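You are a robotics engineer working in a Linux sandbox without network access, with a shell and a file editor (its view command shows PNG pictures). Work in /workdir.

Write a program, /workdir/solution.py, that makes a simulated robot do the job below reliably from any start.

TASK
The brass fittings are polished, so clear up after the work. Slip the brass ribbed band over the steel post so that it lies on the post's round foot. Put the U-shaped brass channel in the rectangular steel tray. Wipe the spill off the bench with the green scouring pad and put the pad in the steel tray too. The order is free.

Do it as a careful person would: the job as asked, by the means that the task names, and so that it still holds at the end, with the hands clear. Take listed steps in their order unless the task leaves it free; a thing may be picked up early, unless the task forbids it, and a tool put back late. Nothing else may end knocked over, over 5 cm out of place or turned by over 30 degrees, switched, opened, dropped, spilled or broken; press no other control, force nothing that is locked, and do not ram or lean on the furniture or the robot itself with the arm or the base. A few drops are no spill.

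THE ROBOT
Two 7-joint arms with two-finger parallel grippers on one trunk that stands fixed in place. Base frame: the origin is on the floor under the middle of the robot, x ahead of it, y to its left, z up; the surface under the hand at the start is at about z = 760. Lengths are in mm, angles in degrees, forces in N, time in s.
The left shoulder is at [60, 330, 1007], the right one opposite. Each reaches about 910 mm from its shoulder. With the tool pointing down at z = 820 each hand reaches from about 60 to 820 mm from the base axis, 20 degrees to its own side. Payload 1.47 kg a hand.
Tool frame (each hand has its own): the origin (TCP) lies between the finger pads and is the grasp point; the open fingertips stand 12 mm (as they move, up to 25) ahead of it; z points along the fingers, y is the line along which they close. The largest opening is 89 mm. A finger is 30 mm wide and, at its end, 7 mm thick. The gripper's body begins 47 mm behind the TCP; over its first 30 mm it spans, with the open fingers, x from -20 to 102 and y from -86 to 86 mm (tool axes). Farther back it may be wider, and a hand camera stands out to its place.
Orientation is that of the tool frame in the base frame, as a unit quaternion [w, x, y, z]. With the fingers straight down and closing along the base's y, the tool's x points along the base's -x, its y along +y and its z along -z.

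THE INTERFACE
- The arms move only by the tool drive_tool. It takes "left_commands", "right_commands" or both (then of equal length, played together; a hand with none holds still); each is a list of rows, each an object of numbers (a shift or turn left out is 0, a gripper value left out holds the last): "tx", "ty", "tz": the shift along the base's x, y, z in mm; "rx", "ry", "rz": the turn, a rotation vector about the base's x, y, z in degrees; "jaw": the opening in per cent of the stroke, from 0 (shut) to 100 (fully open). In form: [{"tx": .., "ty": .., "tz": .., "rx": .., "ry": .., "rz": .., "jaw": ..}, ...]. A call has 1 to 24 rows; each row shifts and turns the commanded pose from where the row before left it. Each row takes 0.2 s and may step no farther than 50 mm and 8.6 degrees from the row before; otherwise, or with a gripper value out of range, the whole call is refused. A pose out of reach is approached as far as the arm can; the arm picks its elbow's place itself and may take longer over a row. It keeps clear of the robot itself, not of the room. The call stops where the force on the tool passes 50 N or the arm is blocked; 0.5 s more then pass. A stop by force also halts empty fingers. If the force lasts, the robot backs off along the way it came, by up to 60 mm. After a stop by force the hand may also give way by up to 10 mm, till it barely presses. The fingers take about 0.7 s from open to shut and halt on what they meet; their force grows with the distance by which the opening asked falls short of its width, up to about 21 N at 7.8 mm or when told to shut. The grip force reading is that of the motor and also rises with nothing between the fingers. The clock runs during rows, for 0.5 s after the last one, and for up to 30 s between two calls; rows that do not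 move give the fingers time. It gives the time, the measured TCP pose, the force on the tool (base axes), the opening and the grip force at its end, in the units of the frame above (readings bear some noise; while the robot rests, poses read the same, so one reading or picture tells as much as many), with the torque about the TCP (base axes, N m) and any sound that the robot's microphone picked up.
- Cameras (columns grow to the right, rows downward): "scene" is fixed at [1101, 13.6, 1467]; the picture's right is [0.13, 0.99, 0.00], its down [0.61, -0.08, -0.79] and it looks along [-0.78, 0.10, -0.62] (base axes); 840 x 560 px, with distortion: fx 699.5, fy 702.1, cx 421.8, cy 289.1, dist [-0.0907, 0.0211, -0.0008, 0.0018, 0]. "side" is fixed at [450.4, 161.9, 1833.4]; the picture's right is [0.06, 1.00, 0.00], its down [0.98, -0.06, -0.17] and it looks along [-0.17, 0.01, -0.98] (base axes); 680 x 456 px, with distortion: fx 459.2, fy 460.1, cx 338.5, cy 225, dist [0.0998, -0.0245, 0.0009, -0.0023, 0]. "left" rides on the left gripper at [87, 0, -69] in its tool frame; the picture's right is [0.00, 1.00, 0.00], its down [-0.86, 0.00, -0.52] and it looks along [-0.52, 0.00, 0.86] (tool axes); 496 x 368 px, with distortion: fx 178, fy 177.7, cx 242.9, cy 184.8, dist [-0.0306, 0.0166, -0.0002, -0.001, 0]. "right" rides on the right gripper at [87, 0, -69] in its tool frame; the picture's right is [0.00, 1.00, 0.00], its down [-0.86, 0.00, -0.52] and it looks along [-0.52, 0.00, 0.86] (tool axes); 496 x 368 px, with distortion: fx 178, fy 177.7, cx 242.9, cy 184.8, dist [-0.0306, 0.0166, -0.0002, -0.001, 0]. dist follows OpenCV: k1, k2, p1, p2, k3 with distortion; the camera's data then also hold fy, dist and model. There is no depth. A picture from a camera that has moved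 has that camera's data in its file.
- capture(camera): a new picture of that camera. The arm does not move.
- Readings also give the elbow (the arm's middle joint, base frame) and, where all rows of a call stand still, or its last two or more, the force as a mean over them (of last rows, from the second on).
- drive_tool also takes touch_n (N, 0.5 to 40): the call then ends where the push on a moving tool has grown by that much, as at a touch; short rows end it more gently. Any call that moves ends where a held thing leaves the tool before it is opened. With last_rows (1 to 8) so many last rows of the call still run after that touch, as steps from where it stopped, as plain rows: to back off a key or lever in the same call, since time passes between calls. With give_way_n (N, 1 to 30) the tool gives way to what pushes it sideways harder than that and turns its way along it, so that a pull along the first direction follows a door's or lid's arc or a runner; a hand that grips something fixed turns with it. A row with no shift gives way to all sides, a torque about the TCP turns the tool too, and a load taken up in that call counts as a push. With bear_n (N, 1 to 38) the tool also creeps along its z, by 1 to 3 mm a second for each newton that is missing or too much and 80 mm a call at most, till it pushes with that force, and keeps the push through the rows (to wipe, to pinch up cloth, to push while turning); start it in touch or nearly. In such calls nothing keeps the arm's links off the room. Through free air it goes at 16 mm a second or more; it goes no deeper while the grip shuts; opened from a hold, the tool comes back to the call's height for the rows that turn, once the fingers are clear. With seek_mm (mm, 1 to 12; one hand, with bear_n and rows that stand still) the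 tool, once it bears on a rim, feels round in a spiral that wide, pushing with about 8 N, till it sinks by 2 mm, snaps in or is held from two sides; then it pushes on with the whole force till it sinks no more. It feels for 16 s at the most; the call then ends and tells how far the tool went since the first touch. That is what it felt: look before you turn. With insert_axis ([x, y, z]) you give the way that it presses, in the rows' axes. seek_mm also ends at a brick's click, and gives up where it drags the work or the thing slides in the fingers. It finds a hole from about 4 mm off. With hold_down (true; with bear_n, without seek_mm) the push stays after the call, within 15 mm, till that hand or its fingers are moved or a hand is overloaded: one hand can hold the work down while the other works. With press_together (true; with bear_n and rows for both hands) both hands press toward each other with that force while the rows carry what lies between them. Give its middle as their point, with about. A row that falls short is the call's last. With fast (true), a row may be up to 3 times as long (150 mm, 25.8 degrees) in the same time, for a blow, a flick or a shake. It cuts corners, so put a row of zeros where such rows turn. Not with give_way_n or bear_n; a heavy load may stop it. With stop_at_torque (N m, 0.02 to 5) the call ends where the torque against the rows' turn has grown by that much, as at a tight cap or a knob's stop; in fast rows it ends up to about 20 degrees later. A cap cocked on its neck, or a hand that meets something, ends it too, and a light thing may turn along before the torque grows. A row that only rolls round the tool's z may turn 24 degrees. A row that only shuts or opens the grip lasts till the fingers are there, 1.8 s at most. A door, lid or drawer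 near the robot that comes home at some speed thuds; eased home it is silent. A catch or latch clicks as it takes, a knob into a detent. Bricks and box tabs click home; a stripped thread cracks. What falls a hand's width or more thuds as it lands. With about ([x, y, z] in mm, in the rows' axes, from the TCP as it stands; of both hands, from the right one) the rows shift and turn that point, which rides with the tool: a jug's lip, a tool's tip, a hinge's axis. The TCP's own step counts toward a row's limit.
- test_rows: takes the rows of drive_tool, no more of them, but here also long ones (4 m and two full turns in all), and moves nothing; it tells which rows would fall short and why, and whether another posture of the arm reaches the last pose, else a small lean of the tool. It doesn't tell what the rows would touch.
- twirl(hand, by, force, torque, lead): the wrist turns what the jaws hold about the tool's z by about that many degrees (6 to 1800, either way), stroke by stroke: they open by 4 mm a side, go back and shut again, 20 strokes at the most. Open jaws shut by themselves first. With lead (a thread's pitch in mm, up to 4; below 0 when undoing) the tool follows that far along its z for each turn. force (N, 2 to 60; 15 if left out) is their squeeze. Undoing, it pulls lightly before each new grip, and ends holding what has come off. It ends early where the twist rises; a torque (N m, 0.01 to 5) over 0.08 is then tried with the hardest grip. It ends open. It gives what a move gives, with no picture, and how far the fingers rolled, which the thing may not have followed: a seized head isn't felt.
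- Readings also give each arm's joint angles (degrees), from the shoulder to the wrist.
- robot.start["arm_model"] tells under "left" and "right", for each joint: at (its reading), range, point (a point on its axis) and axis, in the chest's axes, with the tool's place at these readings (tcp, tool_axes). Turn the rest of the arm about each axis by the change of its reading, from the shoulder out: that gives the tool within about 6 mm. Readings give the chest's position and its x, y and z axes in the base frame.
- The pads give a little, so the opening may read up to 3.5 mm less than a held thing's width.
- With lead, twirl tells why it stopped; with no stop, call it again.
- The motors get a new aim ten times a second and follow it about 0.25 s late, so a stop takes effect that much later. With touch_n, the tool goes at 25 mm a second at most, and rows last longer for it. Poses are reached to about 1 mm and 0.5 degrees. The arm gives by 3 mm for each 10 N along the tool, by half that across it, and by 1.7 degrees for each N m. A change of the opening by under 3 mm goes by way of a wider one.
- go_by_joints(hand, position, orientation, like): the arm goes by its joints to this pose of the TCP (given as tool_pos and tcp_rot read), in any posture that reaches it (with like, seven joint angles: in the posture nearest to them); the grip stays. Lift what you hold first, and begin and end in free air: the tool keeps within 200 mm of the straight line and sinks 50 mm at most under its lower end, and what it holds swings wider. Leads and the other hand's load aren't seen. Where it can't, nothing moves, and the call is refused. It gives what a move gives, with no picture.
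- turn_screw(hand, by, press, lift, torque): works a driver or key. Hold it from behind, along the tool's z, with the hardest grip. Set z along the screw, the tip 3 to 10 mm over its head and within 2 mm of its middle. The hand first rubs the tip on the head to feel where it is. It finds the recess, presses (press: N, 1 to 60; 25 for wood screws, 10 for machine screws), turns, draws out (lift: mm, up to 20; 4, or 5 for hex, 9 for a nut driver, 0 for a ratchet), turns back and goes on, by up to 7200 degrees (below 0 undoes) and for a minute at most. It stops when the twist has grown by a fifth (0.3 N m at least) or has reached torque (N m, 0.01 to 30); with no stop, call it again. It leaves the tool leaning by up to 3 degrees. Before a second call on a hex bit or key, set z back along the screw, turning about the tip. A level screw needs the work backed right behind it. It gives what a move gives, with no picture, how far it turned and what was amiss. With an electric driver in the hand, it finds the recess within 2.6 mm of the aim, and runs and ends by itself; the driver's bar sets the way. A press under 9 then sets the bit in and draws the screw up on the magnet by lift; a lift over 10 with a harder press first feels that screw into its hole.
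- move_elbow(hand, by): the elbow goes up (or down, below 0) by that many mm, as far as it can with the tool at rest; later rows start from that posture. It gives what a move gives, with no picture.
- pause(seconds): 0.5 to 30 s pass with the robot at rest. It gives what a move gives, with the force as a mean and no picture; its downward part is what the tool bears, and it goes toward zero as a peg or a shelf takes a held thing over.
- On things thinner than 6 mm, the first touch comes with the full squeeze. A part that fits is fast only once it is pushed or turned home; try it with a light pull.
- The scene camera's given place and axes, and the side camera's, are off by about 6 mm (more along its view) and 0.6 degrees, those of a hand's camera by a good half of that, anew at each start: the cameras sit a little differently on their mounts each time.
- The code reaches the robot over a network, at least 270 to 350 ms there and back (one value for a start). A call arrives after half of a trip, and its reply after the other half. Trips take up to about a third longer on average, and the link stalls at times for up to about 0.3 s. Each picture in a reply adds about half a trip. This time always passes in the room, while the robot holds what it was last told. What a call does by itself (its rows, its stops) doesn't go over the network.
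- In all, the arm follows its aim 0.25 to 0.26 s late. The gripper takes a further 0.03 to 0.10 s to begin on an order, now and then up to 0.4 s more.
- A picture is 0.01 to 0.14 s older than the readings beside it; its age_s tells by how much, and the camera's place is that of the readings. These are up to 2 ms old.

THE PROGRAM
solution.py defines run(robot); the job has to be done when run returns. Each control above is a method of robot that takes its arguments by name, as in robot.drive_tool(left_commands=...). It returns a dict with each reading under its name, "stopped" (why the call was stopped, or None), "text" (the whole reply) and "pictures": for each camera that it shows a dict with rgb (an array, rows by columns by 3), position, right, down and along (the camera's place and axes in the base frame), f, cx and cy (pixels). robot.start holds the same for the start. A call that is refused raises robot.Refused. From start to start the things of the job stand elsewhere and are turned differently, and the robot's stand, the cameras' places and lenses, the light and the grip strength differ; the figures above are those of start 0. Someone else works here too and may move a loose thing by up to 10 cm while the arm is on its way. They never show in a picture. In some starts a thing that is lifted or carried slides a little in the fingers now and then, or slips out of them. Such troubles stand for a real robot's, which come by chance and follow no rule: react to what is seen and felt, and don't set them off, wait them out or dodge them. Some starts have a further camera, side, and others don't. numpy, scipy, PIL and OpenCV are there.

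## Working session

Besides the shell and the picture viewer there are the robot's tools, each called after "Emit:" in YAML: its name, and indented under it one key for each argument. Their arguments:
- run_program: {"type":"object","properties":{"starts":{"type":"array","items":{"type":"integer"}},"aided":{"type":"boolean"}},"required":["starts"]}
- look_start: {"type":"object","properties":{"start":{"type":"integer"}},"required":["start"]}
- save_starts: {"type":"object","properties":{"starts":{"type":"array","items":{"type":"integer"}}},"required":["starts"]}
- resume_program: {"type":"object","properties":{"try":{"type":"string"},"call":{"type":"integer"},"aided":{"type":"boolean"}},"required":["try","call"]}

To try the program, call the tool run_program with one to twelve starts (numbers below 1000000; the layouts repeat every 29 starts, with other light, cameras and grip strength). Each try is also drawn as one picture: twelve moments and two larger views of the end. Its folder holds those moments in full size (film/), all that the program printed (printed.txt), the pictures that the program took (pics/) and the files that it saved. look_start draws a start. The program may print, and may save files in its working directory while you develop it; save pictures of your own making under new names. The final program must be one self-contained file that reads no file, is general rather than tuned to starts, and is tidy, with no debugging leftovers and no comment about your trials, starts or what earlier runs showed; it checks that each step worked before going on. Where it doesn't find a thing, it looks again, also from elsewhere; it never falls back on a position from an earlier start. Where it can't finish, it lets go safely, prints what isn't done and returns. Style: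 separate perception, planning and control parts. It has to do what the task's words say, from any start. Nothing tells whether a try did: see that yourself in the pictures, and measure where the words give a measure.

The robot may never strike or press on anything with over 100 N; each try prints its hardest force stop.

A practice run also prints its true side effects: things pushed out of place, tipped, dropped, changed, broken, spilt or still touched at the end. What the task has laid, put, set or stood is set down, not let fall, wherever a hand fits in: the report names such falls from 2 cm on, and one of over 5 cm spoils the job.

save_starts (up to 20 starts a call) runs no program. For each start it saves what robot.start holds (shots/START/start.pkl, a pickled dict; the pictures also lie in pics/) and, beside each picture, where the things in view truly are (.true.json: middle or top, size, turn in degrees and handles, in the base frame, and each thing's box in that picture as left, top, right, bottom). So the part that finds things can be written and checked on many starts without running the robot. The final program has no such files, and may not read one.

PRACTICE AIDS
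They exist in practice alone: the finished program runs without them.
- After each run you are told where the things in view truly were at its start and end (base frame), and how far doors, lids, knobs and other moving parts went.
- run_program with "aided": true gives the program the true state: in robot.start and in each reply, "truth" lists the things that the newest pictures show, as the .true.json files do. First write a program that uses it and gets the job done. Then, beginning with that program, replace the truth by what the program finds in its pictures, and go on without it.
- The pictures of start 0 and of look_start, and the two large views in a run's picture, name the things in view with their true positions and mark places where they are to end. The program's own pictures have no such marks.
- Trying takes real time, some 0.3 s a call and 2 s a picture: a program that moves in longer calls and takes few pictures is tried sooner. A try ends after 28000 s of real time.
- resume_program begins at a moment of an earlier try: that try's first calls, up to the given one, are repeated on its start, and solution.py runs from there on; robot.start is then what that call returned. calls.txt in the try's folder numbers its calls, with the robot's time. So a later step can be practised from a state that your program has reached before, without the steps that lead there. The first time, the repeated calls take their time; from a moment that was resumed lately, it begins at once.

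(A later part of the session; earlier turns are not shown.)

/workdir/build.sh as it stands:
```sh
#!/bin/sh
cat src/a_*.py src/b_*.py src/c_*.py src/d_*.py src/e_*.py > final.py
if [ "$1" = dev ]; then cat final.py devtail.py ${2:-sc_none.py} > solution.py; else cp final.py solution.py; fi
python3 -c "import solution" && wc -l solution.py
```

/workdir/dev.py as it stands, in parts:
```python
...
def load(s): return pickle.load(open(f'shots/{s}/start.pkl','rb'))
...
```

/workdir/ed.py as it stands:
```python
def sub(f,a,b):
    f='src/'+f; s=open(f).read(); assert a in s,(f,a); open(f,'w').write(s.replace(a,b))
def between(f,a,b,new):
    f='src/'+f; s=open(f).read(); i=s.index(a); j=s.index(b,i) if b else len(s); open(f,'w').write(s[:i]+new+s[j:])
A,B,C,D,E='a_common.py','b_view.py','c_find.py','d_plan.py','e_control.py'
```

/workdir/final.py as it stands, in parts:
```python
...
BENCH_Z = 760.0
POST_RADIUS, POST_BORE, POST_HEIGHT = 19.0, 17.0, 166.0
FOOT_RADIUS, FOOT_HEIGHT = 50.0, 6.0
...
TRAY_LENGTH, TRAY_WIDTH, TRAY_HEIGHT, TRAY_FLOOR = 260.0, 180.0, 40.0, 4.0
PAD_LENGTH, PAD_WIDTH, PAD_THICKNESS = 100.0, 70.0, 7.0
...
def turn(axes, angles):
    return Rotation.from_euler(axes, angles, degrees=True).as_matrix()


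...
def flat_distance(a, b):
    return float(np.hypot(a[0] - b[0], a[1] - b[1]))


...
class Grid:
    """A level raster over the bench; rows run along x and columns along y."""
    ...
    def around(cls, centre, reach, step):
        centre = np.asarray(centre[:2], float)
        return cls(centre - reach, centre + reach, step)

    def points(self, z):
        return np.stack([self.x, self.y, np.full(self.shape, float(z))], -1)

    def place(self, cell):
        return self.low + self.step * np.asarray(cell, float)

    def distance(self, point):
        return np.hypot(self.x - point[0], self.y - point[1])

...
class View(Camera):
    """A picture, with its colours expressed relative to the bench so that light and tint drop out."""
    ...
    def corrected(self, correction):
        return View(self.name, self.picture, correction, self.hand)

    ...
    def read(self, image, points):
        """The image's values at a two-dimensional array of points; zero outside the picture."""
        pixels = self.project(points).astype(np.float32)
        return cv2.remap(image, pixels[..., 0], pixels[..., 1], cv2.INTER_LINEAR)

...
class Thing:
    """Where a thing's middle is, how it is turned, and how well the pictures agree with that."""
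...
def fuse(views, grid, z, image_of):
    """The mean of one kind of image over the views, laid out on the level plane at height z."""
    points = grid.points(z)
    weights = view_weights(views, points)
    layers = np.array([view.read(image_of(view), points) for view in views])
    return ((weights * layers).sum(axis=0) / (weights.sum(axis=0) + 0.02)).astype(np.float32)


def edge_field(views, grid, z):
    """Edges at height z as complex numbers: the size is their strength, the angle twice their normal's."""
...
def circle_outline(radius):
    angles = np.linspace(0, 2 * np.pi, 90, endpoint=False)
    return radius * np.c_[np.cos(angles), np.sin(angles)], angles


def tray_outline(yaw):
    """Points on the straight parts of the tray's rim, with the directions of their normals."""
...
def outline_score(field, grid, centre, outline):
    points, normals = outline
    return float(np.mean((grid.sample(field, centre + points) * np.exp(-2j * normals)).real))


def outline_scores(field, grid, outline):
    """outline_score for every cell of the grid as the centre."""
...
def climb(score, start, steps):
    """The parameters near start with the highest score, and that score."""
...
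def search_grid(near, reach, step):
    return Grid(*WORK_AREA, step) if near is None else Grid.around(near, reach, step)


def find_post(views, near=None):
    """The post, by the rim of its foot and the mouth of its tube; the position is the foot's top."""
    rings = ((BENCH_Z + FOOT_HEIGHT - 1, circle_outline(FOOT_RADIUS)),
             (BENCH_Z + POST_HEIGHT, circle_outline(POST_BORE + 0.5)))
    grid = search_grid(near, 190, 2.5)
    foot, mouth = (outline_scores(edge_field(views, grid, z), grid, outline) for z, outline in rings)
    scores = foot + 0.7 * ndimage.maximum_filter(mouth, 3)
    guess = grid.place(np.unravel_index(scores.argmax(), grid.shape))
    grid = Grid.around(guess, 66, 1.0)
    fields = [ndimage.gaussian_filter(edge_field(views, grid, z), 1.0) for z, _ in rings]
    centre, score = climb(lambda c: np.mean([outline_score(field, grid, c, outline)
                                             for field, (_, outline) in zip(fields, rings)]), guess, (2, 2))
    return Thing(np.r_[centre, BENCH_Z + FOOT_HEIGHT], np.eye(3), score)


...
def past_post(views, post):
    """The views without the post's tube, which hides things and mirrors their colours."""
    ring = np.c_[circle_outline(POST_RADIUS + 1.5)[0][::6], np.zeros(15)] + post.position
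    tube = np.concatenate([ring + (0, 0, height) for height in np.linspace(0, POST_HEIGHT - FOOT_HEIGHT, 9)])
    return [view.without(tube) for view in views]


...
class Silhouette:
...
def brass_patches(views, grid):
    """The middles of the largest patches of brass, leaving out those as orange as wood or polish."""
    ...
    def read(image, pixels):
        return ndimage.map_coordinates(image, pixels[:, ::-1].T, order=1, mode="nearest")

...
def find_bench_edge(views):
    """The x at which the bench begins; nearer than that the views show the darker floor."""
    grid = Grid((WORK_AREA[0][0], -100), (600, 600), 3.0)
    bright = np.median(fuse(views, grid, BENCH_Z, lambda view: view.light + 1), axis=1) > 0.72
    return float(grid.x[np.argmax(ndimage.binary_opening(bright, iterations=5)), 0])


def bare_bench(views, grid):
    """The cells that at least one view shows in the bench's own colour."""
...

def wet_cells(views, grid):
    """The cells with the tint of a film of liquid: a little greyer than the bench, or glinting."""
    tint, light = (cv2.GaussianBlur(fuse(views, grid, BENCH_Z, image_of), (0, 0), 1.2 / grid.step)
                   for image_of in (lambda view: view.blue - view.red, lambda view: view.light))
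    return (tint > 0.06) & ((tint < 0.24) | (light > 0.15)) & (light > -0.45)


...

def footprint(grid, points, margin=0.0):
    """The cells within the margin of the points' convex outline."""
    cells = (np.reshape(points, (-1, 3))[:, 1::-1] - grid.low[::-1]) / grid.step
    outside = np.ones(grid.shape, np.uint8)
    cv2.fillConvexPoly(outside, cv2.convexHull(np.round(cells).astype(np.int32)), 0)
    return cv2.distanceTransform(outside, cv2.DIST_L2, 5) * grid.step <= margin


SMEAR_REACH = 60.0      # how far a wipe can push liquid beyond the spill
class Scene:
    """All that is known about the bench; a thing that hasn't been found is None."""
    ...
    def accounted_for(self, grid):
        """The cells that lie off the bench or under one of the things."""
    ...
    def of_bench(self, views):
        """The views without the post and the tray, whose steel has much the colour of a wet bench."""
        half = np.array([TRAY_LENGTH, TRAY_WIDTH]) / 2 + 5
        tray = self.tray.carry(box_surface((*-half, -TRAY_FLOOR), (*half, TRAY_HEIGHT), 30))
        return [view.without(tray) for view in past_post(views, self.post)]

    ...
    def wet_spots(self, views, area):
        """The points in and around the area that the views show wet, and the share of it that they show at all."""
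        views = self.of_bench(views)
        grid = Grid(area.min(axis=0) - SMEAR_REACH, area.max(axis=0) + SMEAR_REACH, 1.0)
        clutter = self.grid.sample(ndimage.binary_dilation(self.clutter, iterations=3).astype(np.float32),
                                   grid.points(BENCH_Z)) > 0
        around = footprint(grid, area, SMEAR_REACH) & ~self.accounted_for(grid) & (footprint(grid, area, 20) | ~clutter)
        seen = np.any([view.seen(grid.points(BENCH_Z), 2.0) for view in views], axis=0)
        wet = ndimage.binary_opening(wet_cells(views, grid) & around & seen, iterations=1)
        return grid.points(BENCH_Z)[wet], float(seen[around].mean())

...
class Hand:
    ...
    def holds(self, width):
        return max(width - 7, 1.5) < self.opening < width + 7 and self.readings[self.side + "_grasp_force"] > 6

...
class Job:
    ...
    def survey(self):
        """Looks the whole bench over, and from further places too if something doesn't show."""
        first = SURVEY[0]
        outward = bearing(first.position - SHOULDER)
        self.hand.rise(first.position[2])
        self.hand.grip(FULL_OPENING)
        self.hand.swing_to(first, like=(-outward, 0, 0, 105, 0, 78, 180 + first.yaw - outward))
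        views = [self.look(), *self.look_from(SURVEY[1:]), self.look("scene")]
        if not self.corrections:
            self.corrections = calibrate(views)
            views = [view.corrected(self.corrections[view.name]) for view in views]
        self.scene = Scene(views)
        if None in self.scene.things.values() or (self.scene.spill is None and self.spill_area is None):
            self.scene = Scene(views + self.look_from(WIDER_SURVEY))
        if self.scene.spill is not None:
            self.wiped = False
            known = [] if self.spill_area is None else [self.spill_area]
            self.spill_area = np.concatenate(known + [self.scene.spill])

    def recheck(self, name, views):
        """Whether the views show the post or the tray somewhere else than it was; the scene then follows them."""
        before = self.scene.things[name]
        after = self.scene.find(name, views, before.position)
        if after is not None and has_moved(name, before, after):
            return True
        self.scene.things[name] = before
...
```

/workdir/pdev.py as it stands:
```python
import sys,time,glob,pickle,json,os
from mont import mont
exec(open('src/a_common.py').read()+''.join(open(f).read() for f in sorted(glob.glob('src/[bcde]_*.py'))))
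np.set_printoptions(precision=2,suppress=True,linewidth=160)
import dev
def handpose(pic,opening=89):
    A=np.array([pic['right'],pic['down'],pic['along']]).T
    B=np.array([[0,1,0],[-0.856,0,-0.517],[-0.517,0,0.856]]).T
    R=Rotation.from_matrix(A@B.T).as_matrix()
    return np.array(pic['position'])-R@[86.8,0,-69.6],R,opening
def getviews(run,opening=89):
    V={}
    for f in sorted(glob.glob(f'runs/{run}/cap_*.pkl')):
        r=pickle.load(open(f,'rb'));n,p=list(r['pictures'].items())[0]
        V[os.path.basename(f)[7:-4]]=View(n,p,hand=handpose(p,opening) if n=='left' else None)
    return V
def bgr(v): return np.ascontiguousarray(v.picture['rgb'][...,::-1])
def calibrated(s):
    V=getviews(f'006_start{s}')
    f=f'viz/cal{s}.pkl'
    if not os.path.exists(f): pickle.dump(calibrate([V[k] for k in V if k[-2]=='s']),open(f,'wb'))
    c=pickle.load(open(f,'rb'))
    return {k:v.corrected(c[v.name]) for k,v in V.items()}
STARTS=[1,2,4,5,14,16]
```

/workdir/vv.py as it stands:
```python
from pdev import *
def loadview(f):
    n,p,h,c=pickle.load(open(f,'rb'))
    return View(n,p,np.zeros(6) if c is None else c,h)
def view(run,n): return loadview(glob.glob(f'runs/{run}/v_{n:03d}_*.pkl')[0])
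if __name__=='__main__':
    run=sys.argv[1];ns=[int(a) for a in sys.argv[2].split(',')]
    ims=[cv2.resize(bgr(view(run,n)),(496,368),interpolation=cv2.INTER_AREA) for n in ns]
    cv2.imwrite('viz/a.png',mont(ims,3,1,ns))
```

```bash
cd /workdir && sed -n 225,256p runs/017_start59/log.txt | cut -c1-200; sed -n 438,462p runs/017_start59/log.txt | cut -c1-220; cat vm.py; ls shots | head -50; python3 - <<'E'
import json,glob
for f in sorted(glob.glob('shots/1/pics/*scene*.true.json')):
    for t in json.load(open(f)): print(t)
E
```

```text
149 t=347 drive 4   [ 548.8 -180.7  828.4] F [ 0.4 -0.4  0. ] op 44.2 0.1 [ 34  55  26  64 -33  62  66] 
150 t=350 drive 5   [ 530.3 -163.2  988. ] F [ 0.3 -0.5  0.9] op 44.2 0.2 [ 34  42  28  58 -28  78  61] 
151 t=351 drive 2   [ 506.3 -137.6  988.6] F [-0.5 -0.1 -0.1] op 44.2 0.0 [ 29  40  31  60 -20  83  58] 
152 capture left
      TRUTH scouring pad [553.0, -193.0, 773.0] None
   find_pad [ 553.  -193.5  763.5] yaw 90 up 1.00 s=0.76 ERR [ 0.  -0.5 -9.5] -90
   find pad [ 553.  -193.5  763.5] yaw 90 up 1.00 s=0.76 ERR [ 0.  -0.5 -9.5] -90 [0.0s]
153 t=353 drive 3   [ 485.9 -115.9 1059.6] F [-0.2 -0.9 -0.6] op 44.2 0.0 [ 28  34  31  59 -17  91  57] 
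154 t=355 drive 1  [100.0] [ 486.  -116.3 1061. ] F [ 0.6 -0.3  0.2] op 88.9 0.2 [ 28  34  31  58 -17  92  57] 
155 t=359 go_by 0   [ 480.4  518.6 1060. ] F [-0.2  0.5  0.3] op 88.9 0.1 [-16  -4  -8 106   0  78 136] 
156 capture left
157 t=363 drive 12   [ 450.   330.8 1008.6] F [0.  0.  0.1] op 88.9 0.1 [ -2 -17   1 127   0  70  90] 
158 capture left
159 t=367 drive 12   [ 451.3 -119.6 1059.2] F [ 0.4 -0.9  0.6] op 88.9 0.1 [ 31  28  27  67 -12  88  86] 
160 capture left
161 t=370 drive 9   [ 500.6  199.6 1029. ] F [ 0.4 -0.4 -0.5] op 88.9 0.0 [  1  -4  14 111   1  73   5] 
162 capture left
163 t=373 drive 6   [ 479.9  421.6 1011.1] F [-0.4  0.1 -0.5] op 88.9 0.1 [-11  -9  -2 120   0  70 -12] 
164 capture left
165 capture scene
   find post [599.8  41.3 766. ] yaw 0 up 1.00 s=0.64 ERR [ -0.2   1.3 -77. ] -90 [1.5s]
   find tray [ 508.5 -192.5  764. ] yaw 2 up 1.00 s=0.55 ERR [  0.5   3.5 -16. ] 0 [5.9s]
   find band [598.8  43.4 781. ] yaw 0 up 1.00 s=0.77 ERR [-0.2  0.4  0. ] 2 [7.7s]
   find channel [ 448.2 -195.4  784. ] yaw 0 up 1.00 s=0.95 ERR [ 0.2 -0.4  0. ] -3 [8.6s]
   find_pad [ 553.7 -193.7  763.5] yaw 90 up 1.00 s=0.79 ERR [ 0.7 -0.7 -9.5] -90
   find pad [ 553.7 -193.7  763.5] yaw 90 up 1.00 s=0.79 ERR [ 0.7 -0.7 -9.5] -90 [1.2s]
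   spill (1031.25, array([705.6, 652.9, 760. ])) edge 375.0
166 t=404 drive 15   [ 499.5 -150.4  990.8] F [ 0.9  0.4 -0.2] op 88.9 0.1 [ 33  42  26  57 -17  85 -21] 
167 capture left
168 t=410 drive 20   [ 525.8 -124.1  990.9] F [ 0.   0.6 -0.5] op 88.9 0.0 [41 39  6 58 -4 83 89] 
169 capture left
   find_pad [ 554.9 -192.5  763.5] yaw 90 up 1.00 s=0.75 ERR [ 1.9  0.5 -9.5] -90
   spill (950.0, array([707.9, 654. , 760. ])) edge 375.0
290 t=718 drive 15   [ 499.  -141.2  992.9] F [ 0.3 -0.2  0. ] op 88.4 0.1 [ 32  39  26  60 -16  84 -21] 
291 capture left
292 t=724 drive 20   [ 532.5 -116.2  990.8] F [-0.7  0.4  0.2] op 88.4 0.1 [40 39  5 58 -3 83 89] 
293 capture left
   find_pad [ 550.6 -171.8  763.5] yaw 82 up 1.00 s=0.69 ERR [ 1.6  3.2 -9.5] 82
   find pad [ 550.6 -171.8  763.5] yaw 82 up 1.00 s=0.69 ERR [ 1.6  3.2 -9.5] 82 [0.1s]
294 capture scene
   find post [600.6  41.7 766. ] yaw 0 up 1.00 s=0.73 ERR [  0.6   1.7 -77. ] -90 [0.2s]
   plan_pad_grasp [0.1s] Grasp(name='pad', pose=Pose(([ 549. , -183.7,  794.4]), yaw=-187.94347381591797, tilt=0.0), opening=44.0, width=10.5)
295 t=727 drive 1  [49.438202247191015] [ 532.4 -116.2  990.8] F [ 0.2 -0.2  0. ] op 44.2 0.1 [40 39  5 58 -3 83 89] 
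296 t=730 drive 9   [ 508.  -137.   990.4] F [ 0.3 -0.6 -0.1] op 44.2 0.1 [38 38 14 60 -9 83 42] 
297 t=732 drive 4   [ 545.3 -178.5  859.8] F [0.5 0.  0.3] op 44.2 0.0 [ 41  58  12  47 -10  76  42] 
298 t=734 drive 3   [ 549.3 -181.7  844.3] F [-0.1  0.2  0.1] op 44.2 0.0 [ 42  61  11  44 -10  75  42] 
299 t=735 drive 2   [ 549.  -183.3  844.4] F [-0.6  0.4 -0.3] op 44.2 0.1 [ 42  62  11  43 -10  76  42] 
300 capture left
   find_pad [ 549.  -174.   763.5] yaw 78 up 1.00 s=0.74 ERR [-0.   1.  -9.5] 78
301 t=739 drive 9 {'touch_n': 4.0}  [ 549.4 -182.6  803.4] F [-0.4  0.6  0.3] op 44.2 0.1 [ 42  63  11  47 -10  70  42] 
302 t=741 drive 14 {'touch_n': 4.0}  [ 549.5 -183.8  801.7] F [0.7 0.2 2.1] op 44.2 0.1 [ 42  64  11  47 -10  70  42] stopped in row 6 (left hand): the force on the tool changed by as much as was asked; the commanded pos
303 t=748 drive 7 {'bear_n': 8.0} [0] [ 550.1 -183.9  794.2] F [0.7 0.3 8.1] op 8.1 6.5 [ 42  64  11  48 -10  69  42] 
304 t=750 drive 7   [ 549.7 -181.5  867.9] F [-0.5  0.8  0.6] op 8.1 5.2 [ 42  61  11  41 -10  79  41] 
SETBACK the pad has slipped from the fingers
305 t=751 drive 1  [0.0] [ 549.7 -181.4  867.8] F [ 0.2 -0.1  0. ] op 8.1 5.9 [ 42  61  11  41 -10  79  41] 
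306 t=755 drive 15 {'touch_n': 4.0}  [ 548.4 -182.6  797.1] F [-0.2  0.5  0.6] op 8.1 6.7 [ 42  63  11  48 -10  69  42] 
307 t=756 drive 2   [ 549.6 -183.1  803.7] F [ 0.9  0.1 -0.4] op 8.1 5.9 [ 42  63  11  47 -10  70  42] 
from vv import *
# python3 vm.py run:n,n run:n ...
ims=[];labs=[]
for a in sys.argv[1:]:
    run,ns=a.split(':')
    for n in ns.split(','):
        ims.append(cv2.resize(bgr(view(run,int(n))),(496,368),interpolation=cv2.INTER_AREA));labs.append(f'{run[4:]}:{n}')
cv2.imwrite('viz/a.png',mont(ims,3,1,labs))
0
1
10
11
12
13
14
15
16
17
18
19
2
3
4
5
6
7
8
9
time_s
things
```

```bash
cd /workdir && for r in runs/01[3-7]_*; do echo "$r: $(grep -h "bear_n': 8.0} \[0\]" $r/log.txt | sed -E 's/.* op ([0-9.]+) ([0-9.]+).*/\1,\2/' | tr '\n' ' ') | brass: $(grep -h "drive 1  \[0.0\]" $r/log.txt | sed -E 's/.* op ([0-9.]+) ([0-9.]+).*/\1,\2/' | tr '\n' ' ')"; done; python3 vm.py 017_start59:156,158,164,300
```

```text
runs/013_start14: 9.8,26.5  | brass: 60.1,28.0 80.6,27.8 
runs/013_start15: 10.3,25.1  | brass: 59.9,27.8 81.1,28.0 
runs/013_start16: 9.0,23.6  | brass: 60.2,28.2 80.1,28.3 
runs/013_start17: 9.4,27.3  | brass: 60.2,27.7 81.2,27.5 
runs/013_start18: 9.8,25.7  | brass: 60.1,27.9 80.5,27.8 
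runs/013_start19: 8.7,28.5  | brass: 60.1,27.8 81.1,27.8 
runs/013_start32: 10.4,21.3  | brass: 60.0,22.1 80.4,21.5 
runs/013_start33: 9.8,26.3  | brass: 59.8,28.6 81.0,28.0 
runs/014_start14:  | brass: 59.6,27.4 59.7,27.5 
runs/014_start29:  | brass: 60.3,25.2 0.1,21.1 79.9,25.9 
runs/014_start31:  | brass: 59.9,28.2 60.4,27.5 
runs/014_start34:  | brass: 60.0,27.0 0.0,22.3 59.7,27.6 
runs/015_start35:  | brass: 81.4,27.8 0.1,19.0 0.2,22.4 81.3,27.8 
runs/015_start36:  | brass: 80.4,27.6 0.2,22.0 81.0,27.0 
runs/015_start37:  | brass: 80.3,27.6 0.0,23.1 81.3,27.7 81.3,27.7 81.1,27.5 81.1,27.8 81.4,28.0 81.4,27.7 
runs/015_start38:  | brass: 81.0,27.8 0.0,22.3 80.5,27.8 
runs/015_start39:  | brass: 79.9,28.0 0.1,19.2 
runs/015_start40:  | brass: 81.1,27.6 0.0,23.0 
runs/016_start41: 9.8,26.7  | brass: 0.0,22.7 0.0,22.8 
runs/016_start42: 10.7,19.7  | brass: 0.2,18.2 0.0,15.9 
runs/016_start43: 8.7,27.8 10.5,28.0  | brass: 0.0,23.2 
runs/016_start44: 9.7,27.4 8.7,27.0  | brass: 0.0,19.1 
runs/016_start45: 10.3,28.3 8.6,28.0  | brass: 0.0,22.3 
runs/016_start46: 10.0,25.5 8.8,28.3  | brass: 0.0,21.8 0.0,20.4 
runs/016_start47: 11.8,27.5 8.9,27.3  | brass: 0.2,22.6 
runs/016_start48: 9.4,26.9 8.7,26.7  | brass: 0.2,20.2 
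runs/017_start58: 9.6,28.1  | brass: 60.0,27.6 79.9,28.4 
runs/017_start59: 10.1,26.5 8.7,27.3 9.7,28.0 9.9,27.8 8.1,6.5  | brass: 59.8,27.7 80.9,27.6 8.4,26.8 8.8,26.6 9.6,27.2 8.1,5.9 
runs/017_start60: 10.1,26.0  | brass: 60.2,26.9 80.8,27.1 
runs/017_start61: 10.5,27.2  | brass: 60.1,27.7 76.5,28.0 0.1,19.9 80.9,27.7 
runs/017_start62: 8.8,27.6  | brass: 60.1,28.1 81.3,27.7 
runs/017_start63: 9.3,27.1  | brass: 61.2,28.3 81.3,27.9 
runs/017_start64: 10.7,28.4  | brass: 60.0,27.5 81.5,28.3 
runs/017_start65: 9.7,26.9  | brass: 60.2,27.3 80.3,27.7 
runs/017_start66: 12.3,26.3  | brass: 59.7,27.7 80.3,28.0 
runs/017_start67: 10.3,25.0  | brass: 59.9,27.4 81.1,28.0 
```

View /workdir/viz/a.png

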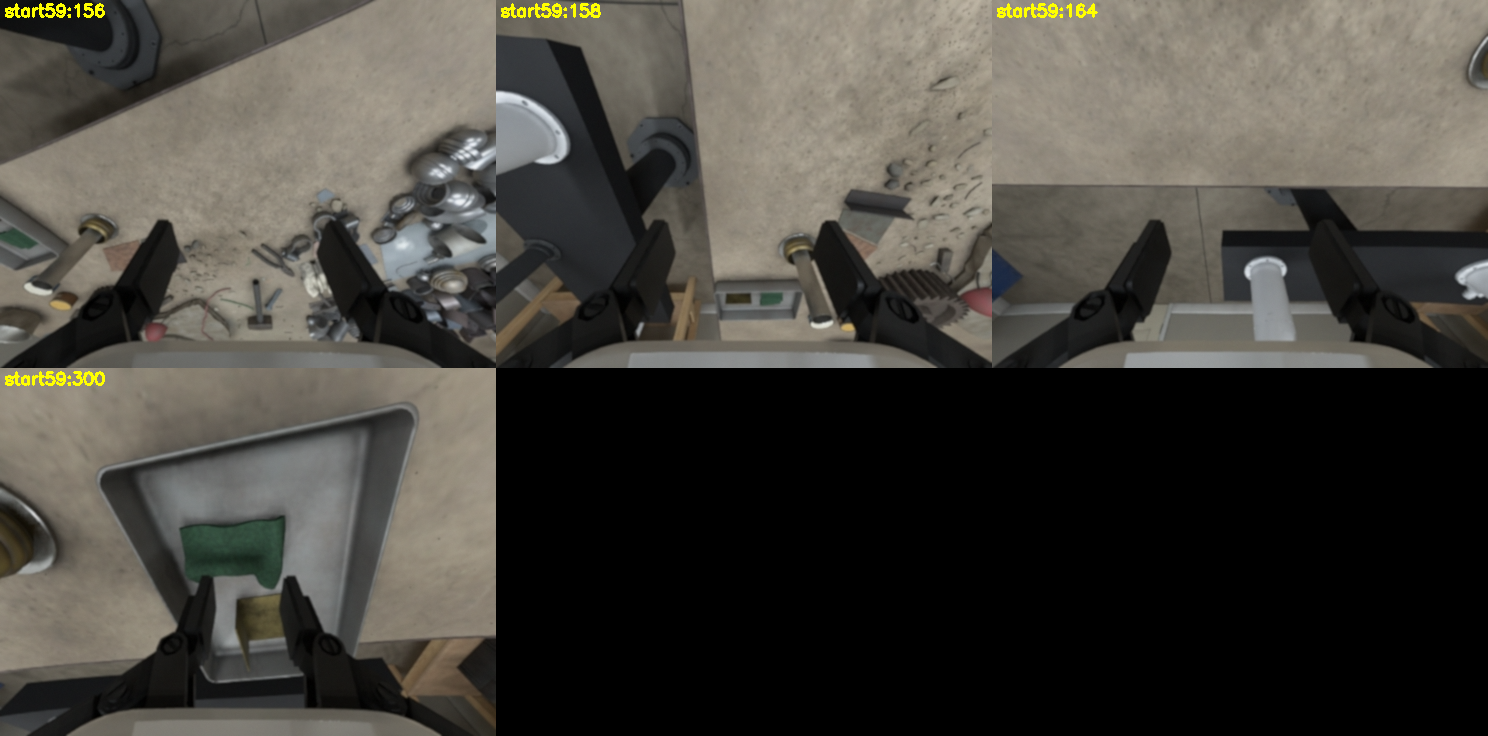

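```bash
cd /workdir && nproc && cat > t14.py <<'E'
from vv import *
import re
def surveys(run):
    L=open(f'runs/{run}/log.txt').read().split('\n');caps=[];out=[];post=tray=None;last=None
    num=lambda s:np.array([float(x) for x in re.findall(r'-?\d+\.?\d*',s)])
    th={}
    for l in L:
        m=re.match(r'(\d+) capture (\w+)',l)
        if m:
            if last=='find': caps=[]
            if m[2]=='left': caps.append(int(m[1]))
            last='cap';continue
        m=re.match(r' +find (\w+) (\[.*?\]) yaw (\S+) up (\S+) s=(\S+)',l)
        if re.match(r' +(find|refit|held|wet)',l): last='find'
        if m: th[m[1]]=Thing(num(m[2]),turn('z',float(m[3])),1)
        if l.startswith('   spill') and len(caps)>=5: out.append((run,list(caps),dict(th)))
    return out
def calviews(run,caps):
    cal={}
    for f in sorted(glob.glob(f'runs/{run}/v_*_left.pkl'))[::-1][:1]:
        cal['left']=pickle.load(open(f,'rb'))[3]
    return [view(run,n).corrected(cal['left']) for n in caps]
def job(a):
    run,caps,th=a
    s=Scene.__new__(Scene);s.things={**dict.fromkeys(Scene.LEAST_SCORE),**th}
    V=calviews(run,caps);s.edge=find_bench_edge(V);views=s.of_bench(V);grid=s.grid;excluded=s.accounted_for(grid)
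    wet = ndimage.binary_opening(wet_cells(views, grid) & ~excluded, iterations=2)
    tint,light=(fuse(views, grid, BENCH_Z, f) for f in (lambda view: view.blue - view.red, lambda view: view.light))
    labels, count = ndimage.label(wet);bare = bare_bench(views, grid);out=[]
    for label in np.argsort(-np.bincount(labels.ravel())[1:])[:8] + 1 if count else ():
        patch = ndimage.binary_fill_holes(labels == label)
        outside = ndimage.distance_transform_edt(~patch) * grid.step
        surround = (outside > 8) & (outside < 20) & ~excluded
        A=patch.sum()*6.25
        if A<500: continue
        c=grid.points(760)[patch].mean(0)
        real=flat_distance(c,th['post'].position+(-132,79,0))<50
        out.append(f"{'REAL' if real else 'false'} {run} {caps[0]} area {A:.0f} bare {bare[surround].mean():.2f} at {c[:2].round()} tint {np.median(tint[patch]):.3f} light {np.median(light[patch]):.2f}")
    return out
if __name__=='__main__':
    from multiprocessing import Pool
    J=[]
    for r in sys.argv[1:]:
        S=surveys(os.path.basename(r)); J+=S[:1]+S[1:][-1:]
    with Pool() as P:
        for s in P.imap(job,J):
            for l in s: print(l,flush=True)
E
time python3 t14.py runs/01[2-7]_* > viz/spills.txt; grep -c REAL viz/spills.txt; grep REAL viz/spills.txt | awk '{print $5,$7,$(NF-2),$NF}' | python3 -c "
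import sys,numpy as np
a=np.array([[float(x) for x in l.split()] for l in sys.stdin]);print(a.min(0),np.median(a,0),a.max(0))"; grep false viz/spills.txt | sort -k7,7nr | head -30; echo; grep false viz/spills.txt | sort -k5,5nr | head -12
```

```text
2
59
[ 5.388e+03  8.700e-01  7.800e-02 -1.100e-01] [ 5.894e+03  1.000e+00  9.000e-02 -5.000e-02] [ 6.688e+03  1.000e+00  9.900e-02 -1.000e-02]
false 017_start59 314 area 994 bare 0.99 at [706. 653.] tint 0.157 light -0.00
false 017_start59 5 area 1019 bare 0.99 at [706. 652.] tint 0.158 light -0.00
false 012_start15 106 area 6688 bare 0.79 at [ 660. -307.] tint 0.127 light 0.40
false 014_start34 106 area 6738 bare 0.79 at [ 660. -307.] tint 0.116 light 0.43
false 014_start34 4 area 6700 bare 0.79 at [ 660. -307.] tint 0.116 light 0.43
false 012_start15 5 area 6656 bare 0.78 at [ 659. -306.] tint 0.126 light 0.39
false 013_start15 150 area 6656 bare 0.78 at [ 659. -307.] tint 0.127 light 0.40
false 013_start15 5 area 6625 bare 0.78 at [ 659. -306.] tint 0.128 light 0.39
false 016_start42 132 area 6694 bare 0.78 at [ 659. -306.] tint 0.112 light 0.41
false 016_start42 4 area 6744 bare 0.78 at [ 659. -307.] tint 0.109 light 0.40
false 016_start44 113 area 6894 bare 0.78 at [ 659. -307.] tint 0.117 light 0.42
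false 017_start61 190 area 6788 bare 0.78 at [ 660. -308.] tint 0.106 light 0.43
false 017_start63 169 area 6675 bare 0.78 at [ 660. -307.] tint 0.121 light 0.39
false 017_start63 4 area 6669 bare 0.78 at [ 660. -307.] tint 0.122 light 0.39
false 013_start19 4 area 3462 bare 0.77 at [862. 741.] tint 0.219 light -0.04
false 013_start32 155 area 6738 bare 0.77 at [ 660. -309.] tint 0.127 light 0.42
false 013_start32 5 area 6706 bare 0.77 at [ 659. -308.] tint 0.126 light 0.42
false 016_start44 4 area 6856 bare 0.77 at [ 659. -307.] tint 0.117 light 0.42
false 017_start61 4 area 6825 bare 0.77 at [ 661. -308.] tint 0.103 light 0.43
false 013_start15 150 area 644 bare 0.76 at [872. 542.] tint 0.078 light -0.28
false 012_start29 109 area 6706 bare 0.75 at [ 660. -360.] tint 0.120 light 0.41
false 012_start29 4 area 6700 bare 0.75 at [ 660. -360.] tint 0.119 light 0.41
false 013_start19 141 area 3381 bare 0.75 at [861. 741.] tint 0.216 light -0.04
false 014_start29 113 area 6662 bare 0.75 at [ 660. -359.] tint 0.117 light 0.40
false 014_start29 4 area 6688 bare 0.75 at [ 660. -361.] tint 0.120 light 0.41
false 016_start48 114 area 6525 bare 0.75 at [ 660. -360.] tint 0.123 light 0.38
false 016_start48 4 area 6544 bare 0.75 at [ 660. -360.] tint 0.123 light 0.38
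false 012_start29 109 area 1456 bare 0.74 at [806. 785.] tint 0.131 light -0.24
false 013_start19 141 area 6619 bare 0.74 at [ 659. -360.] tint 0.112 light 0.41
false 013_start19 4 area 6562 bare 0.74 at [ 659. -360.] tint 0.111 light 0.40

false 017_start61 190 area 7931 bare 0.47 at [651. 168.] tint 0.098 light -0.26
false 017_start61 4 area 7931 bare 0.46 at [651. 169.] tint 0.099 light -0.26
false 013_start32 155 area 7800 bare 0.37 at [851. 743.] tint 0.104 light 0.01
false 013_start32 5 area 7775 bare 0.38 at [851. 743.] tint 0.106 light 0.01
false 016_start42 4 area 7638 bare 0.44 at [651. 169.] tint 0.093 light -0.29
false 012_start31 95 area 7606 bare 0.48 at [702. 169.] tint 0.092 light -0.28
false 013_start32 5 area 7562 bare 0.46 at [650. 169.] tint 0.094 light -0.27
false 016_start42 132 area 7562 bare 0.45 at [650. 170.] tint 0.093 light -0.29
false 013_start32 155 area 7538 bare 0.46 at [650. 169.] tint 0.095 light -0.27
false 014_start31 4 area 7519 bare 0.49 at [701. 169.] tint 0.092 light -0.28
false 015_start37 163 area 7494 bare 0.50 at [699. 218.] tint 0.093 light -0.28
false 014_start31 76 area 7488 bare 0.49 at [701. 169.] tint 0.092 light -0.29
real	1m15.989s
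user	2m1.971s
sys	0m26.468s
```

```bash
cd /workdir && grep false viz/spills.txt | awk '$(NF-2)<0.135 && $NF>-0.22 && $NF<0.22 && $5>700' | sort -k7,7nr | head -12; echo; grep REAL viz/spills.txt | sort -k7,7n | head -5
```

```text
false 012_start29 109 area 1469 bare 0.67 at [878. 557.] tint 0.075 light 0.01
false 015_start35 119 area 1356 bare 0.67 at [855. 785.] tint 0.133 light -0.21
false 016_start48 4 area 1250 bare 0.67 at [878. 553.] tint 0.071 light 0.01
false 016_start48 114 area 1344 bare 0.66 at [878. 554.] tint 0.070 light 0.00
false 016_start48 4 area 1325 bare 0.66 at [804. 785.] tint 0.133 light -0.20
false 016_start48 114 area 1356 bare 0.65 at [804. 785.] tint 0.134 light -0.20
false 017_start58 5 area 1494 bare 0.65 at [877. 555.] tint 0.078 light -0.00
false 013_start33 4 area 1306 bare 0.64 at [857. 785.] tint 0.131 light -0.21
false 017_start62 4 area 1356 bare 0.64 at [854. 785.] tint 0.134 light -0.21
false 015_start35 5 area 1331 bare 0.63 at [855. 785.] tint 0.133 light -0.19
false 017_start58 133 area 1400 bare 0.63 at [877. 554.] tint 0.077 light -0.00
false 013_start19 141 area 1062 bare 0.62 at [874. 547.] tint 0.074 light -0.05

REAL 015_start40 40 area 5388 bare 0.87 at [411. 171.] tint 0.094 light -0.05
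REAL 012_start14 4 area 6356 bare 1.00 at [417. 168.] tint 0.090 light -0.05
REAL 012_start14 89 area 6375 bare 1.00 at [417. 168.] tint 0.091 light -0.05
REAL 012_start15 106 area 6425 bare 1.00 at [368. 170.] tint 0.085 light -0.09
REAL 012_start15 5 area 5606 bare 1.00 at [367. 170.] tint 0.084 light -0.09
```

```bash
cd /workdir && python3 - <<'E'
from ed import *
between(C,'def wet_cells','def footprint','''def tint_and_light(views, grid):
    """How much greyer and how much lighter than the bench each cell is."""
    return [cv2.GaussianBlur(fuse(views, grid, BENCH_Z, image_of), (0, 0), 1.2 / grid.step)
            for image_of in (lambda view: view.blue - view.red, lambda view: view.light)]


def wet_cells(tint, light):
    """The cells with the look of a film of liquid: a little greyer than the bench, or glinting."""
    return (tint > 0.06) & ((tint < 0.24) | (light > 0.15)) & (light > -0.45)


def find_spill(views, grid, excluded):
    """The cells of the largest wet patch that lets the bench show through and has bare bench all round, or None."""
    tint, light = tint_and_light(views, grid)
    labels, count = ndimage.label(ndimage.binary_opening(wet_cells(tint, light) & ~excluded, iterations=2))
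    bare = bare_bench(views, grid)
    for label in np.argsort(-np.bincount(labels.ravel())[1:])[:20] + 1 if count else ():
        patch = ndimage.binary_fill_holes(labels == label)
        if patch.sum() * grid.step ** 2 < 1500 or np.median(tint[patch]) > 0.135 or abs(np.median(light[patch])) > 0.22:
            continue
        outside = ndimage.distance_transform_edt(~patch) * grid.step
        surround = (outside > 8) & (outside < 20) & ~excluded
        if surround.any() and bare[surround].mean() > 0.8:
            return patch
    return None


''')
sub(C,"wet_cells(views, grid) & around","wet_cells(*tint_and_light(views, grid)) & around")
sub(E,'''        if self.scene.spill is not None:
            self.wiped = False
            known = [] if self.spill_area is None else [self.spill_area]
            self.spill_area = np.concatenate(known + [self.scene.spill])
''','''        if self.scene.spill is not None:
            self.note_spill(self.scene.spill)

    def note_spill(self, wet):
        """A wet patch near the spill belongs to it; of two that lie far apart, the larger is the spill."""
        known = self.spill_area
        if known is not None and flat_distance(wet.mean(axis=0), known.mean(axis=0)) < 2 * SMEAR_REACH:
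            self.spill_area, self.wiped = np.concatenate([known, wet]), False
        elif known is None or len(wet) > len(known):
            self.spill_area, self.wiped = wet, False
''')
sub(E,'self.readings[self.side + "_grasp_force"] > 6','self.readings[self.side + "_grasp_force"] > 3')
E
cat > t15.py <<'E'
from t14 import *
def job(a):
    run,caps,th=a
    s=Scene.__new__(Scene);s.things={**dict.fromkeys(Scene.LEAST_SCORE),**th}
    V=calviews(run,caps);s.edge=find_bench_edge(V);s.find_spill(V)
    return f"{run} {'first' if caps[0]<10 else 'later'} "+('None' if s.spill is None else f"{len(s.spill)*6.25:.0f} {(s.spill.mean(0)-th['post'].position)[:2].round(-1)}")
if __name__=='__main__':
    from multiprocessing import Pool
    J=[]
    for r in sys.argv[1:]:
        S=surveys(os.path.basename(r)); J+=S[:1]+S[1:][-1:]
    with Pool() as P:
        for s in P.imap(job,J): print(s,flush=True)
E
python3 t15.py runs/01[2-7]_* > viz/sp2.txt; awk '{print $2,$4,$5,$6,$7,($3=="None")}' viz/sp2.txt | sort | uniq -c; grep "later [0-9]" viz/sp2.txt | awk '{print $1}' | tr '\n' ' '
```

```text
     42 first [-130. 80.]   0
     25 later     1
     16 later [-130. 80.]   0
      1 later [-140. 80.]   0
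012_start14 012_start15 012_start18 012_start29 012_start30 012_start31 014_start14 014_start29 014_start31 014_start34 015_start35 015_start36 015_start37 015_start38 015_start39 015_start40 016_start42 
```

```bash
cd /workdir && cat > t16.py <<'E'
from t14 import *
def job(a):
    run,caps,th=a
    V=calviews(run,caps)
    f=glob.glob(f'runs/{run}/v_{caps[-1]+1:03d}_scene.pkl')
    cs=[pickle.load(open(g,'rb'))[3] for g in sorted(glob.glob(f'runs/{run}/v_*_scene.pkl'))[-1:]]
    if f and cs[0] is not None: V.append(loadview(f[0]).corrected(cs[0]))
    grid = search_grid(None, 190, 1.5)
    green = fuse(V, grid, BENCH_Z + PAD_THICKNESS, View.green)
    mask = ndimage.binary_opening(ndimage.binary_closing(green > 0.4, iterations=2), iterations=4)
    labels, count = ndimage.label(mask)
    s=f"{run} green "+str(sorted((np.bincount(labels.ravel())[1:]*2.25).astype(int).tolist())[::-1][:3])
    grid = search_grid(None, 290, 2.5)
    field = ndimage.gaussian_filter(edge_field(V, grid, BENCH_Z + TRAY_HEIGHT), 1.0)
    grey = ndimage.uniform_filter(fuse(V, grid, BENCH_Z + TRAY_HEIGHT, View.steel), int(150 / grid.step))
    sc = np.array([outline_scores(field, grid, tray_outline(yaw)) for yaw in np.arange(0,180,2.5)]).max(0) * np.clip(2 * grey, 0, 1)
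    s+=f" tray {sc.max():.2f} {sc[grid.distance(th['tray'].position)>60].max():.2f}"
    rings = ((BENCH_Z + FOOT_HEIGHT - 1, circle_outline(FOOT_RADIUS)),(BENCH_Z + POST_HEIGHT, circle_outline(POST_BORE + 0.5)))
    foot, mouth = (outline_scores(edge_field(V, grid, z), grid, outline) for z, outline in rings)
    sc = foot + 0.7 * ndimage.maximum_filter(mouth, 3)
    s+=f" post {sc.max():.2f} {sc[grid.distance(th['post'].position)>30].max():.2f}"
    P=brass_patches(past_post(V,th['post']),search_grid(None,190,3.0))
    s+=f" brass {len(P)} "+str([p[:2].round().tolist() for p in P if min(flat_distance(p,th[k].position) for k in ('band','channel') if k in th)>40])
    return s
if __name__=='__main__':
    from multiprocessing import Pool
    J=[]
    for r in sys.argv[1:]:
        S=surveys(os.path.basename(r)); J+=S[:1]
    with Pool() as P:
        for s in P.imap(job,J): print(s,flush=True)
E
python3 t16.py runs/01[3-7]_*
```

```text
013_start14 green [7062] tray 0.59 0.26 post 1.10 0.55 brass 2 []
013_start15 green [6927] tray 0.64 0.33 post 1.11 0.91 brass 3 [[756.0, -298.0]]
013_start16 green [7080] tray 0.57 0.26 post 1.11 0.69 brass 3 [[267.0, -448.0]]
013_start17 green [7220] tray 0.52 0.26 post 1.09 0.57 brass 4 [[264.0, 542.0], [240.0, 338.0]]
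013_start18 green [7038] tray 0.59 0.28 post 1.11 0.56 brass 2 []
013_start19 green [6860] tray 0.61 0.31 post 1.06 0.82 brass 3 [[825.0, -250.0]]
013_start32 green [6774] tray 0.52 0.25 post 1.06 0.73 brass 4 [[870.0, -382.0], [222.0, -454.0]]
013_start33 green [7011] tray 0.57 0.30 post 1.23 0.55 brass 2 []
014_start14 green [7053] tray 0.59 0.26 post 1.11 0.55 brass 2 []
014_start29 green [6963] tray 0.36 0.24 post 0.80 0.59 brass 4 [[201.0, 212.0], [204.0, 410.0]]
014_start31 green [7121] tray 0.66 0.31 post 1.21 0.65 brass 2 []
014_start34 green [6912] tray 0.61 0.28 post 1.09 0.52 brass 2 []
015_start35 green [7076] tray 0.59 0.29 post 1.18 0.60 brass 2 []
015_start36 green [7130] tray 0.60 0.26 post 1.16 0.83 brass 3 [[807.0, -286.0]]
015_start37 green [7168] tray 0.61 0.27 post 1.14 0.65 brass 3 [[801.0, -241.0]]
015_start38 green [7119] tray 0.59 0.32 post 1.14 0.53 brass 2 []
015_start39 green [7159] tray 0.61 0.28 post 1.12 0.64 brass 3 [[855.0, -298.0]]
015_start40 green [7112] tray 0.61 0.27 post 1.13 0.53 brass 3 [[780.0, -292.0]]
016_start41 green [7290] tray 0.62 0.29 post 1.09 0.57 brass 4 [[858.0, -238.0], [870.0, -100.0]]
016_start42 green [6801] tray 0.57 0.27 post 1.03 0.60 brass 2 []
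016_start43 green [7096] tray 0.59 0.26 post 1.15 0.53 brass 2 []
016_start44 green [6770] tray 0.65 0.34 post 1.00 0.55 brass 2 []
016_start45 green [7094] tray 0.59 0.27 post 1.12 0.67 brass 2 []
016_start46 green [7020] tray 0.50 0.24 post 1.10 0.53 brass 2 []
016_start47 green [7026] tray 0.59 0.27 post 1.12 0.53 brass 2 []
016_start48 green [6858] tray 0.53 0.24 post 1.04 0.59 brass 3 [[870.0, -436.0]]
017_start58 green [6916] tray 0.58 0.26 post 1.10 0.68 brass 2 []
017_start59 green [7040] tray 0.56 0.25 post 0.97 0.61 brass 2 []
017_start60 green [7168] tray 0.61 0.29 post 1.17 0.68 brass 3 [[792.0, -277.0]]
017_start61 green [6905] tray 0.57 0.28 post 1.14 0.67 brass 2 []
017_start62 green [7083] tray 0.55 0.25 post 1.14 0.58 brass 2 []
017_start63 green [6948] tray 0.48 0.22 post 0.85 0.62 brass 4 [[888.0, -385.0], [858.0, -31.0]]
017_start64 green [7006] tray 0.51 0.25 post 1.13 0.52 brass 2 []
017_start65 green [6999] tray 0.56 0.29 post 1.11 0.52 brass 2 []
017_start66 green [7146] tray 0.57 0.26 post 1.09 0.71 brass 2 []
017_start67 green [7051] tray 0.58 0.31 post 1.18 0.55 brass 2 []
```

```bash
cd /workdir && cat > t17.py <<'E'
from t14 import *
def job(a):
    run,caps,th=a
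    V=calviews(run,caps)
    f=glob.glob(f'runs/{run}/v_{caps[-1]+1:03d}_scene.pkl')
    cs=[pickle.load(open(g,'rb'))[3] for g in sorted(glob.glob(f'runs/{run}/v_*_scene.pkl'))[-1:]]
    if f and cs[0] is not None: V.append(loadview(f[0]).corrected(cs[0]))
    grid = search_grid(None, 290, 2.5)
    rings = ((BENCH_Z + FOOT_HEIGHT - 1, circle_outline(FOOT_RADIUS)),(BENCH_Z + POST_HEIGHT, circle_outline(POST_BORE + 0.5)))
    foot, mouth = (outline_scores(edge_field(V, grid, z), grid, outline) for z, outline in rings)
    sc = foot + 0.7 * ndimage.maximum_filter(mouth, 3)
    s=run
    for k in range(3):
        cell=np.unravel_index(sc.argmax(),sc.shape);guess=grid.place(cell)
        g = Grid.around(guess, 66, 1.0)
        fields = [ndimage.gaussian_filter(edge_field(V, g, z), 1.0) for z, _ in rings]
        centre, score = climb(lambda c: np.mean([outline_score(field, g, c, outline) for field, (_, outline) in zip(fields, rings)]), guess, (2, 2))
        s+=f" | {guess} {sc.max():.2f} (f {foot[cell]:.2f} m {ndimage.maximum_filter(mouth, 3)[cell]:.2f}) fine {score:.2f}"
        sc[grid.distance(guess)<30]=0
    return s
if __name__=='__main__':
    from multiprocessing import Pool
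    J=[]
    for r in sys.argv[1:]:
        S=surveys(os.path.basename(r)); J+=S[:1]+S[1:][-1:]
    with Pool() as P:
        for s in P.imap(job,J): print(s,flush=True)
E
python3 t17.py runs/013_start1[59] runs/013_start32 runs/015_start36 runs/017_start6[36] runs/017_start59 runs/016_start44
```

```text
013_start15 | [500.  90.] 1.11 (f 0.58 m 0.75) fine 0.70 | [ 815.  -177.5] 0.91 (f 0.28 m 0.90) fine 0.52 | [ 652.5 -295. ] 0.59 (f 0.53 m 0.08) fine 0.26
013_start15 | [500.  90.] 1.01 (f 0.49 m 0.75) fine 0.67 | [ 822.5 -185. ] 0.90 (f 0.30 m 0.86) fine 0.51 | [ 652.5 -295. ] 0.58 (f 0.52 m 0.08) fine 0.26
013_start19 | [500.  40.] 1.06 (f 0.54 m 0.75) fine 0.72 | [ 832.5 -247.5] 0.82 (f 0.17 m 0.92) fine 0.52 | [627.5 690. ] 0.52 (f 0.02 m 0.71) fine 0.39
013_start19 | [500.  40.] 0.99 (f 0.43 m 0.79) fine 0.68 | [ 832.5 -247.5] 0.81 (f 0.17 m 0.92) fine 0.52 | [627.5 687.5] 0.52 (f 0.03 m 0.71) fine 0.39
013_start32 | [500.  90.] 1.06 (f 0.53 m 0.76) fine 0.69 | [870.  -42.5] 0.73 (f 0.13 m 0.86) fine 0.51 | [ 652.5 -297.5] 0.58 (f 0.58 m -0.00) fine 0.29
013_start32 | [500.  90.] 0.99 (f 0.45 m 0.77) fine 0.67 | [872.5 -42.5] 0.72 (f 0.19 m 0.77) fine 0.52 | [ 652.5 -297.5] 0.58 (f 0.58 m -0.00) fine 0.29
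015_start36 | [550.  90.] 1.16 (f 0.59 m 0.82) fine 0.74 | [ 877.5 -187.5] 0.83 (f 0.21 m 0.88) fine 0.50 | [ 707.5 -295. ] 0.50 (f 0.49 m 0.02) fine 0.24
015_start36 | [550.   87.5] 1.06 (f 0.47 m 0.84) fine 0.70 | [ 877.5 -187.5] 0.84 (f 0.21 m 0.90) fine 0.51 | [ 707.5 -295. ] 0.49 (f 0.48 m 0.02) fine 0.23
017_start63 | [500.  90.] 0.85 (f 0.46 m 0.56) fine 0.56 | [ 652.5 -297.5] 0.62 (f 0.60 m 0.04) fine 0.31 | [815. -30.] 0.62 (f 0.02 m 0.85) fine 0.41
017_start63 | [500.  90.] 0.79 (f 0.40 m 0.56) fine 0.54 | [ 652.5 -297.5] 0.62 (f 0.59 m 0.04) fine 0.31 | [815. -30.] 0.61 (f 0.02 m 0.85) fine 0.42
017_start66 | [550. 140.] 1.09 (f 0.52 m 0.82) fine 0.71 | [ 700. -245.] 0.71 (f 0.45 m 0.37) fine 0.29 | [435. 525.] 0.56 (f 0.31 m 0.36) fine 0.31
017_start66 | [550.  137.5] 0.96 (f 0.41 m 0.78) fine 0.66 | [ 700. -245.] 0.73 (f 0.47 m 0.37) fine 0.29 | [525. -70.] 0.45 (f 0.22 m 0.33) fine 0.26
017_start59 | [600.  40.] 0.97 (f 0.47 m 0.72) fine 0.67 | [407.5 512.5] 0.61 (f 0.34 m 0.38) fine 0.39 | [ 750.  -347.5] 0.50 (f 0.49 m 0.02) fine 0.25
017_start59 | [597.5  42.5] 0.93 (f 0.43 m 0.72) fine 0.65 | [ 747.5 -347.5] 0.51 (f 0.50 m 0.01) fine 0.25 | [ 537.5 -177.5] 0.46 (f 0.34 m 0.17) fine 0.23
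016_start44 | [500.  90.] 1.00 (f 0.54 m 0.67) fine 0.66 | [ 650. -295.] 0.55 (f 0.51 m 0.06) fine 0.28 | [297.5 285. ] 0.48 (f 0.45 m 0.05) fine 0.21
016_start44 | [500.  90.] 0.99 (f 0.53 m 0.66) fine 0.66 | [ 650. -295.] 0.56 (f 0.52 m 0.06) fine 0.29 | [302.5 277.5] 0.48 (f 0.41 m 0.10) fine 0.24
```

```bash
cd /workdir && cat > t18.py <<'E'
from t14 import *
def job(a):
    run,caps,th=a
    V=calviews(run,caps)
    f=glob.glob(f'runs/{run}/v_{caps[-1]+1:03d}_scene.pkl')
    cs=[pickle.load(open(g,'rb'))[3] for g in sorted(glob.glob(f'runs/{run}/v_*_scene.pkl'))[-1:]]
    if not f or cs[0] is None: return None
    V.append(loadview(f[0]).corrected(cs[0]))
    grid = search_grid(None, 290, 2.5)
    rings = ((BENCH_Z + FOOT_HEIGHT - 1, circle_outline(FOOT_RADIUS)),(BENCH_Z + POST_HEIGHT, circle_outline(POST_BORE + 0.5)))
    foot, mouth = (outline_scores(edge_field(V, grid, z), grid, outline) for z, outline in rings)
    mouth=ndimage.maximum_filter(mouth, 3)
    far=grid.distance(th['post'].position)>30
    out=[]
    for sc in (foot+0.7*mouth,np.minimum(foot,0.7*mouth),np.sqrt(np.maximum(foot,0)*np.maximum(mouth,0)),np.minimum(foot,0.7*mouth)+0.3*foot,np.minimum(foot,0.8*mouth)):
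        out.append(sc[far].max()/sc[~far].max())
    return out
if __name__=='__main__':
    from multiprocessing import Pool
    J=[]
    for r in sys.argv[1:]:
        S=surveys(os.path.basename(r)); J+=S[:1]+S[1:][-1:]
    with Pool() as P: R=np.array([r for r in P.map(job,J) if r])
    print(len(R));print(np.sort(R,0)[-5:]);print(R.mean(0))
E
python3 t18.py runs/01[3-7]_*
```

```text
72
[[0.78 0.58 0.69 0.59 0.62]
 [0.79 0.62 0.69 0.61 0.63]
 [0.82 0.63 0.73 0.63 0.65]
 [0.82 0.65 0.76 0.67 0.67]
 [0.89 0.67 0.84 0.75 0.74]]
[0.57 0.43 0.48 0.44 0.45]
```

```bash
cd /workdir && python3 - <<'E'
from ed import *
sub(C,"scores = foot + 0.7 * ndimage.maximum_filter(mouth, 3)","scores = np.minimum(foot, 0.7 * ndimage.maximum_filter(mouth, 3))")
E
cat sc_none.py sc_b.py; ./build.sh dev
```

```text
def _scenario(robot): return []
def _scenario(robot):
    global ATTEMPTS
    ATTEMPTS = 4
    _ONLY[:] = ["band"]
    r = _rng(robot); mode = r.integers(4); u = r.uniform()
    _log("MODE", mode, u)
    d = lambda p, job: flat_distance(p, job.scene.post.position)
    if mode == 0: return ["band", lambda p, job: p[2] > 820 and d(p, job) < 140 + 120 * u]
    if mode == 1: return ["band", lambda p, job: p[2] > 870 + 80 * u and d(p, job) < 150]
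    return ["band", lambda p, job: p[2] > 950 and d(p, job) < 15 + 90 * u]
1673 solution.py
```

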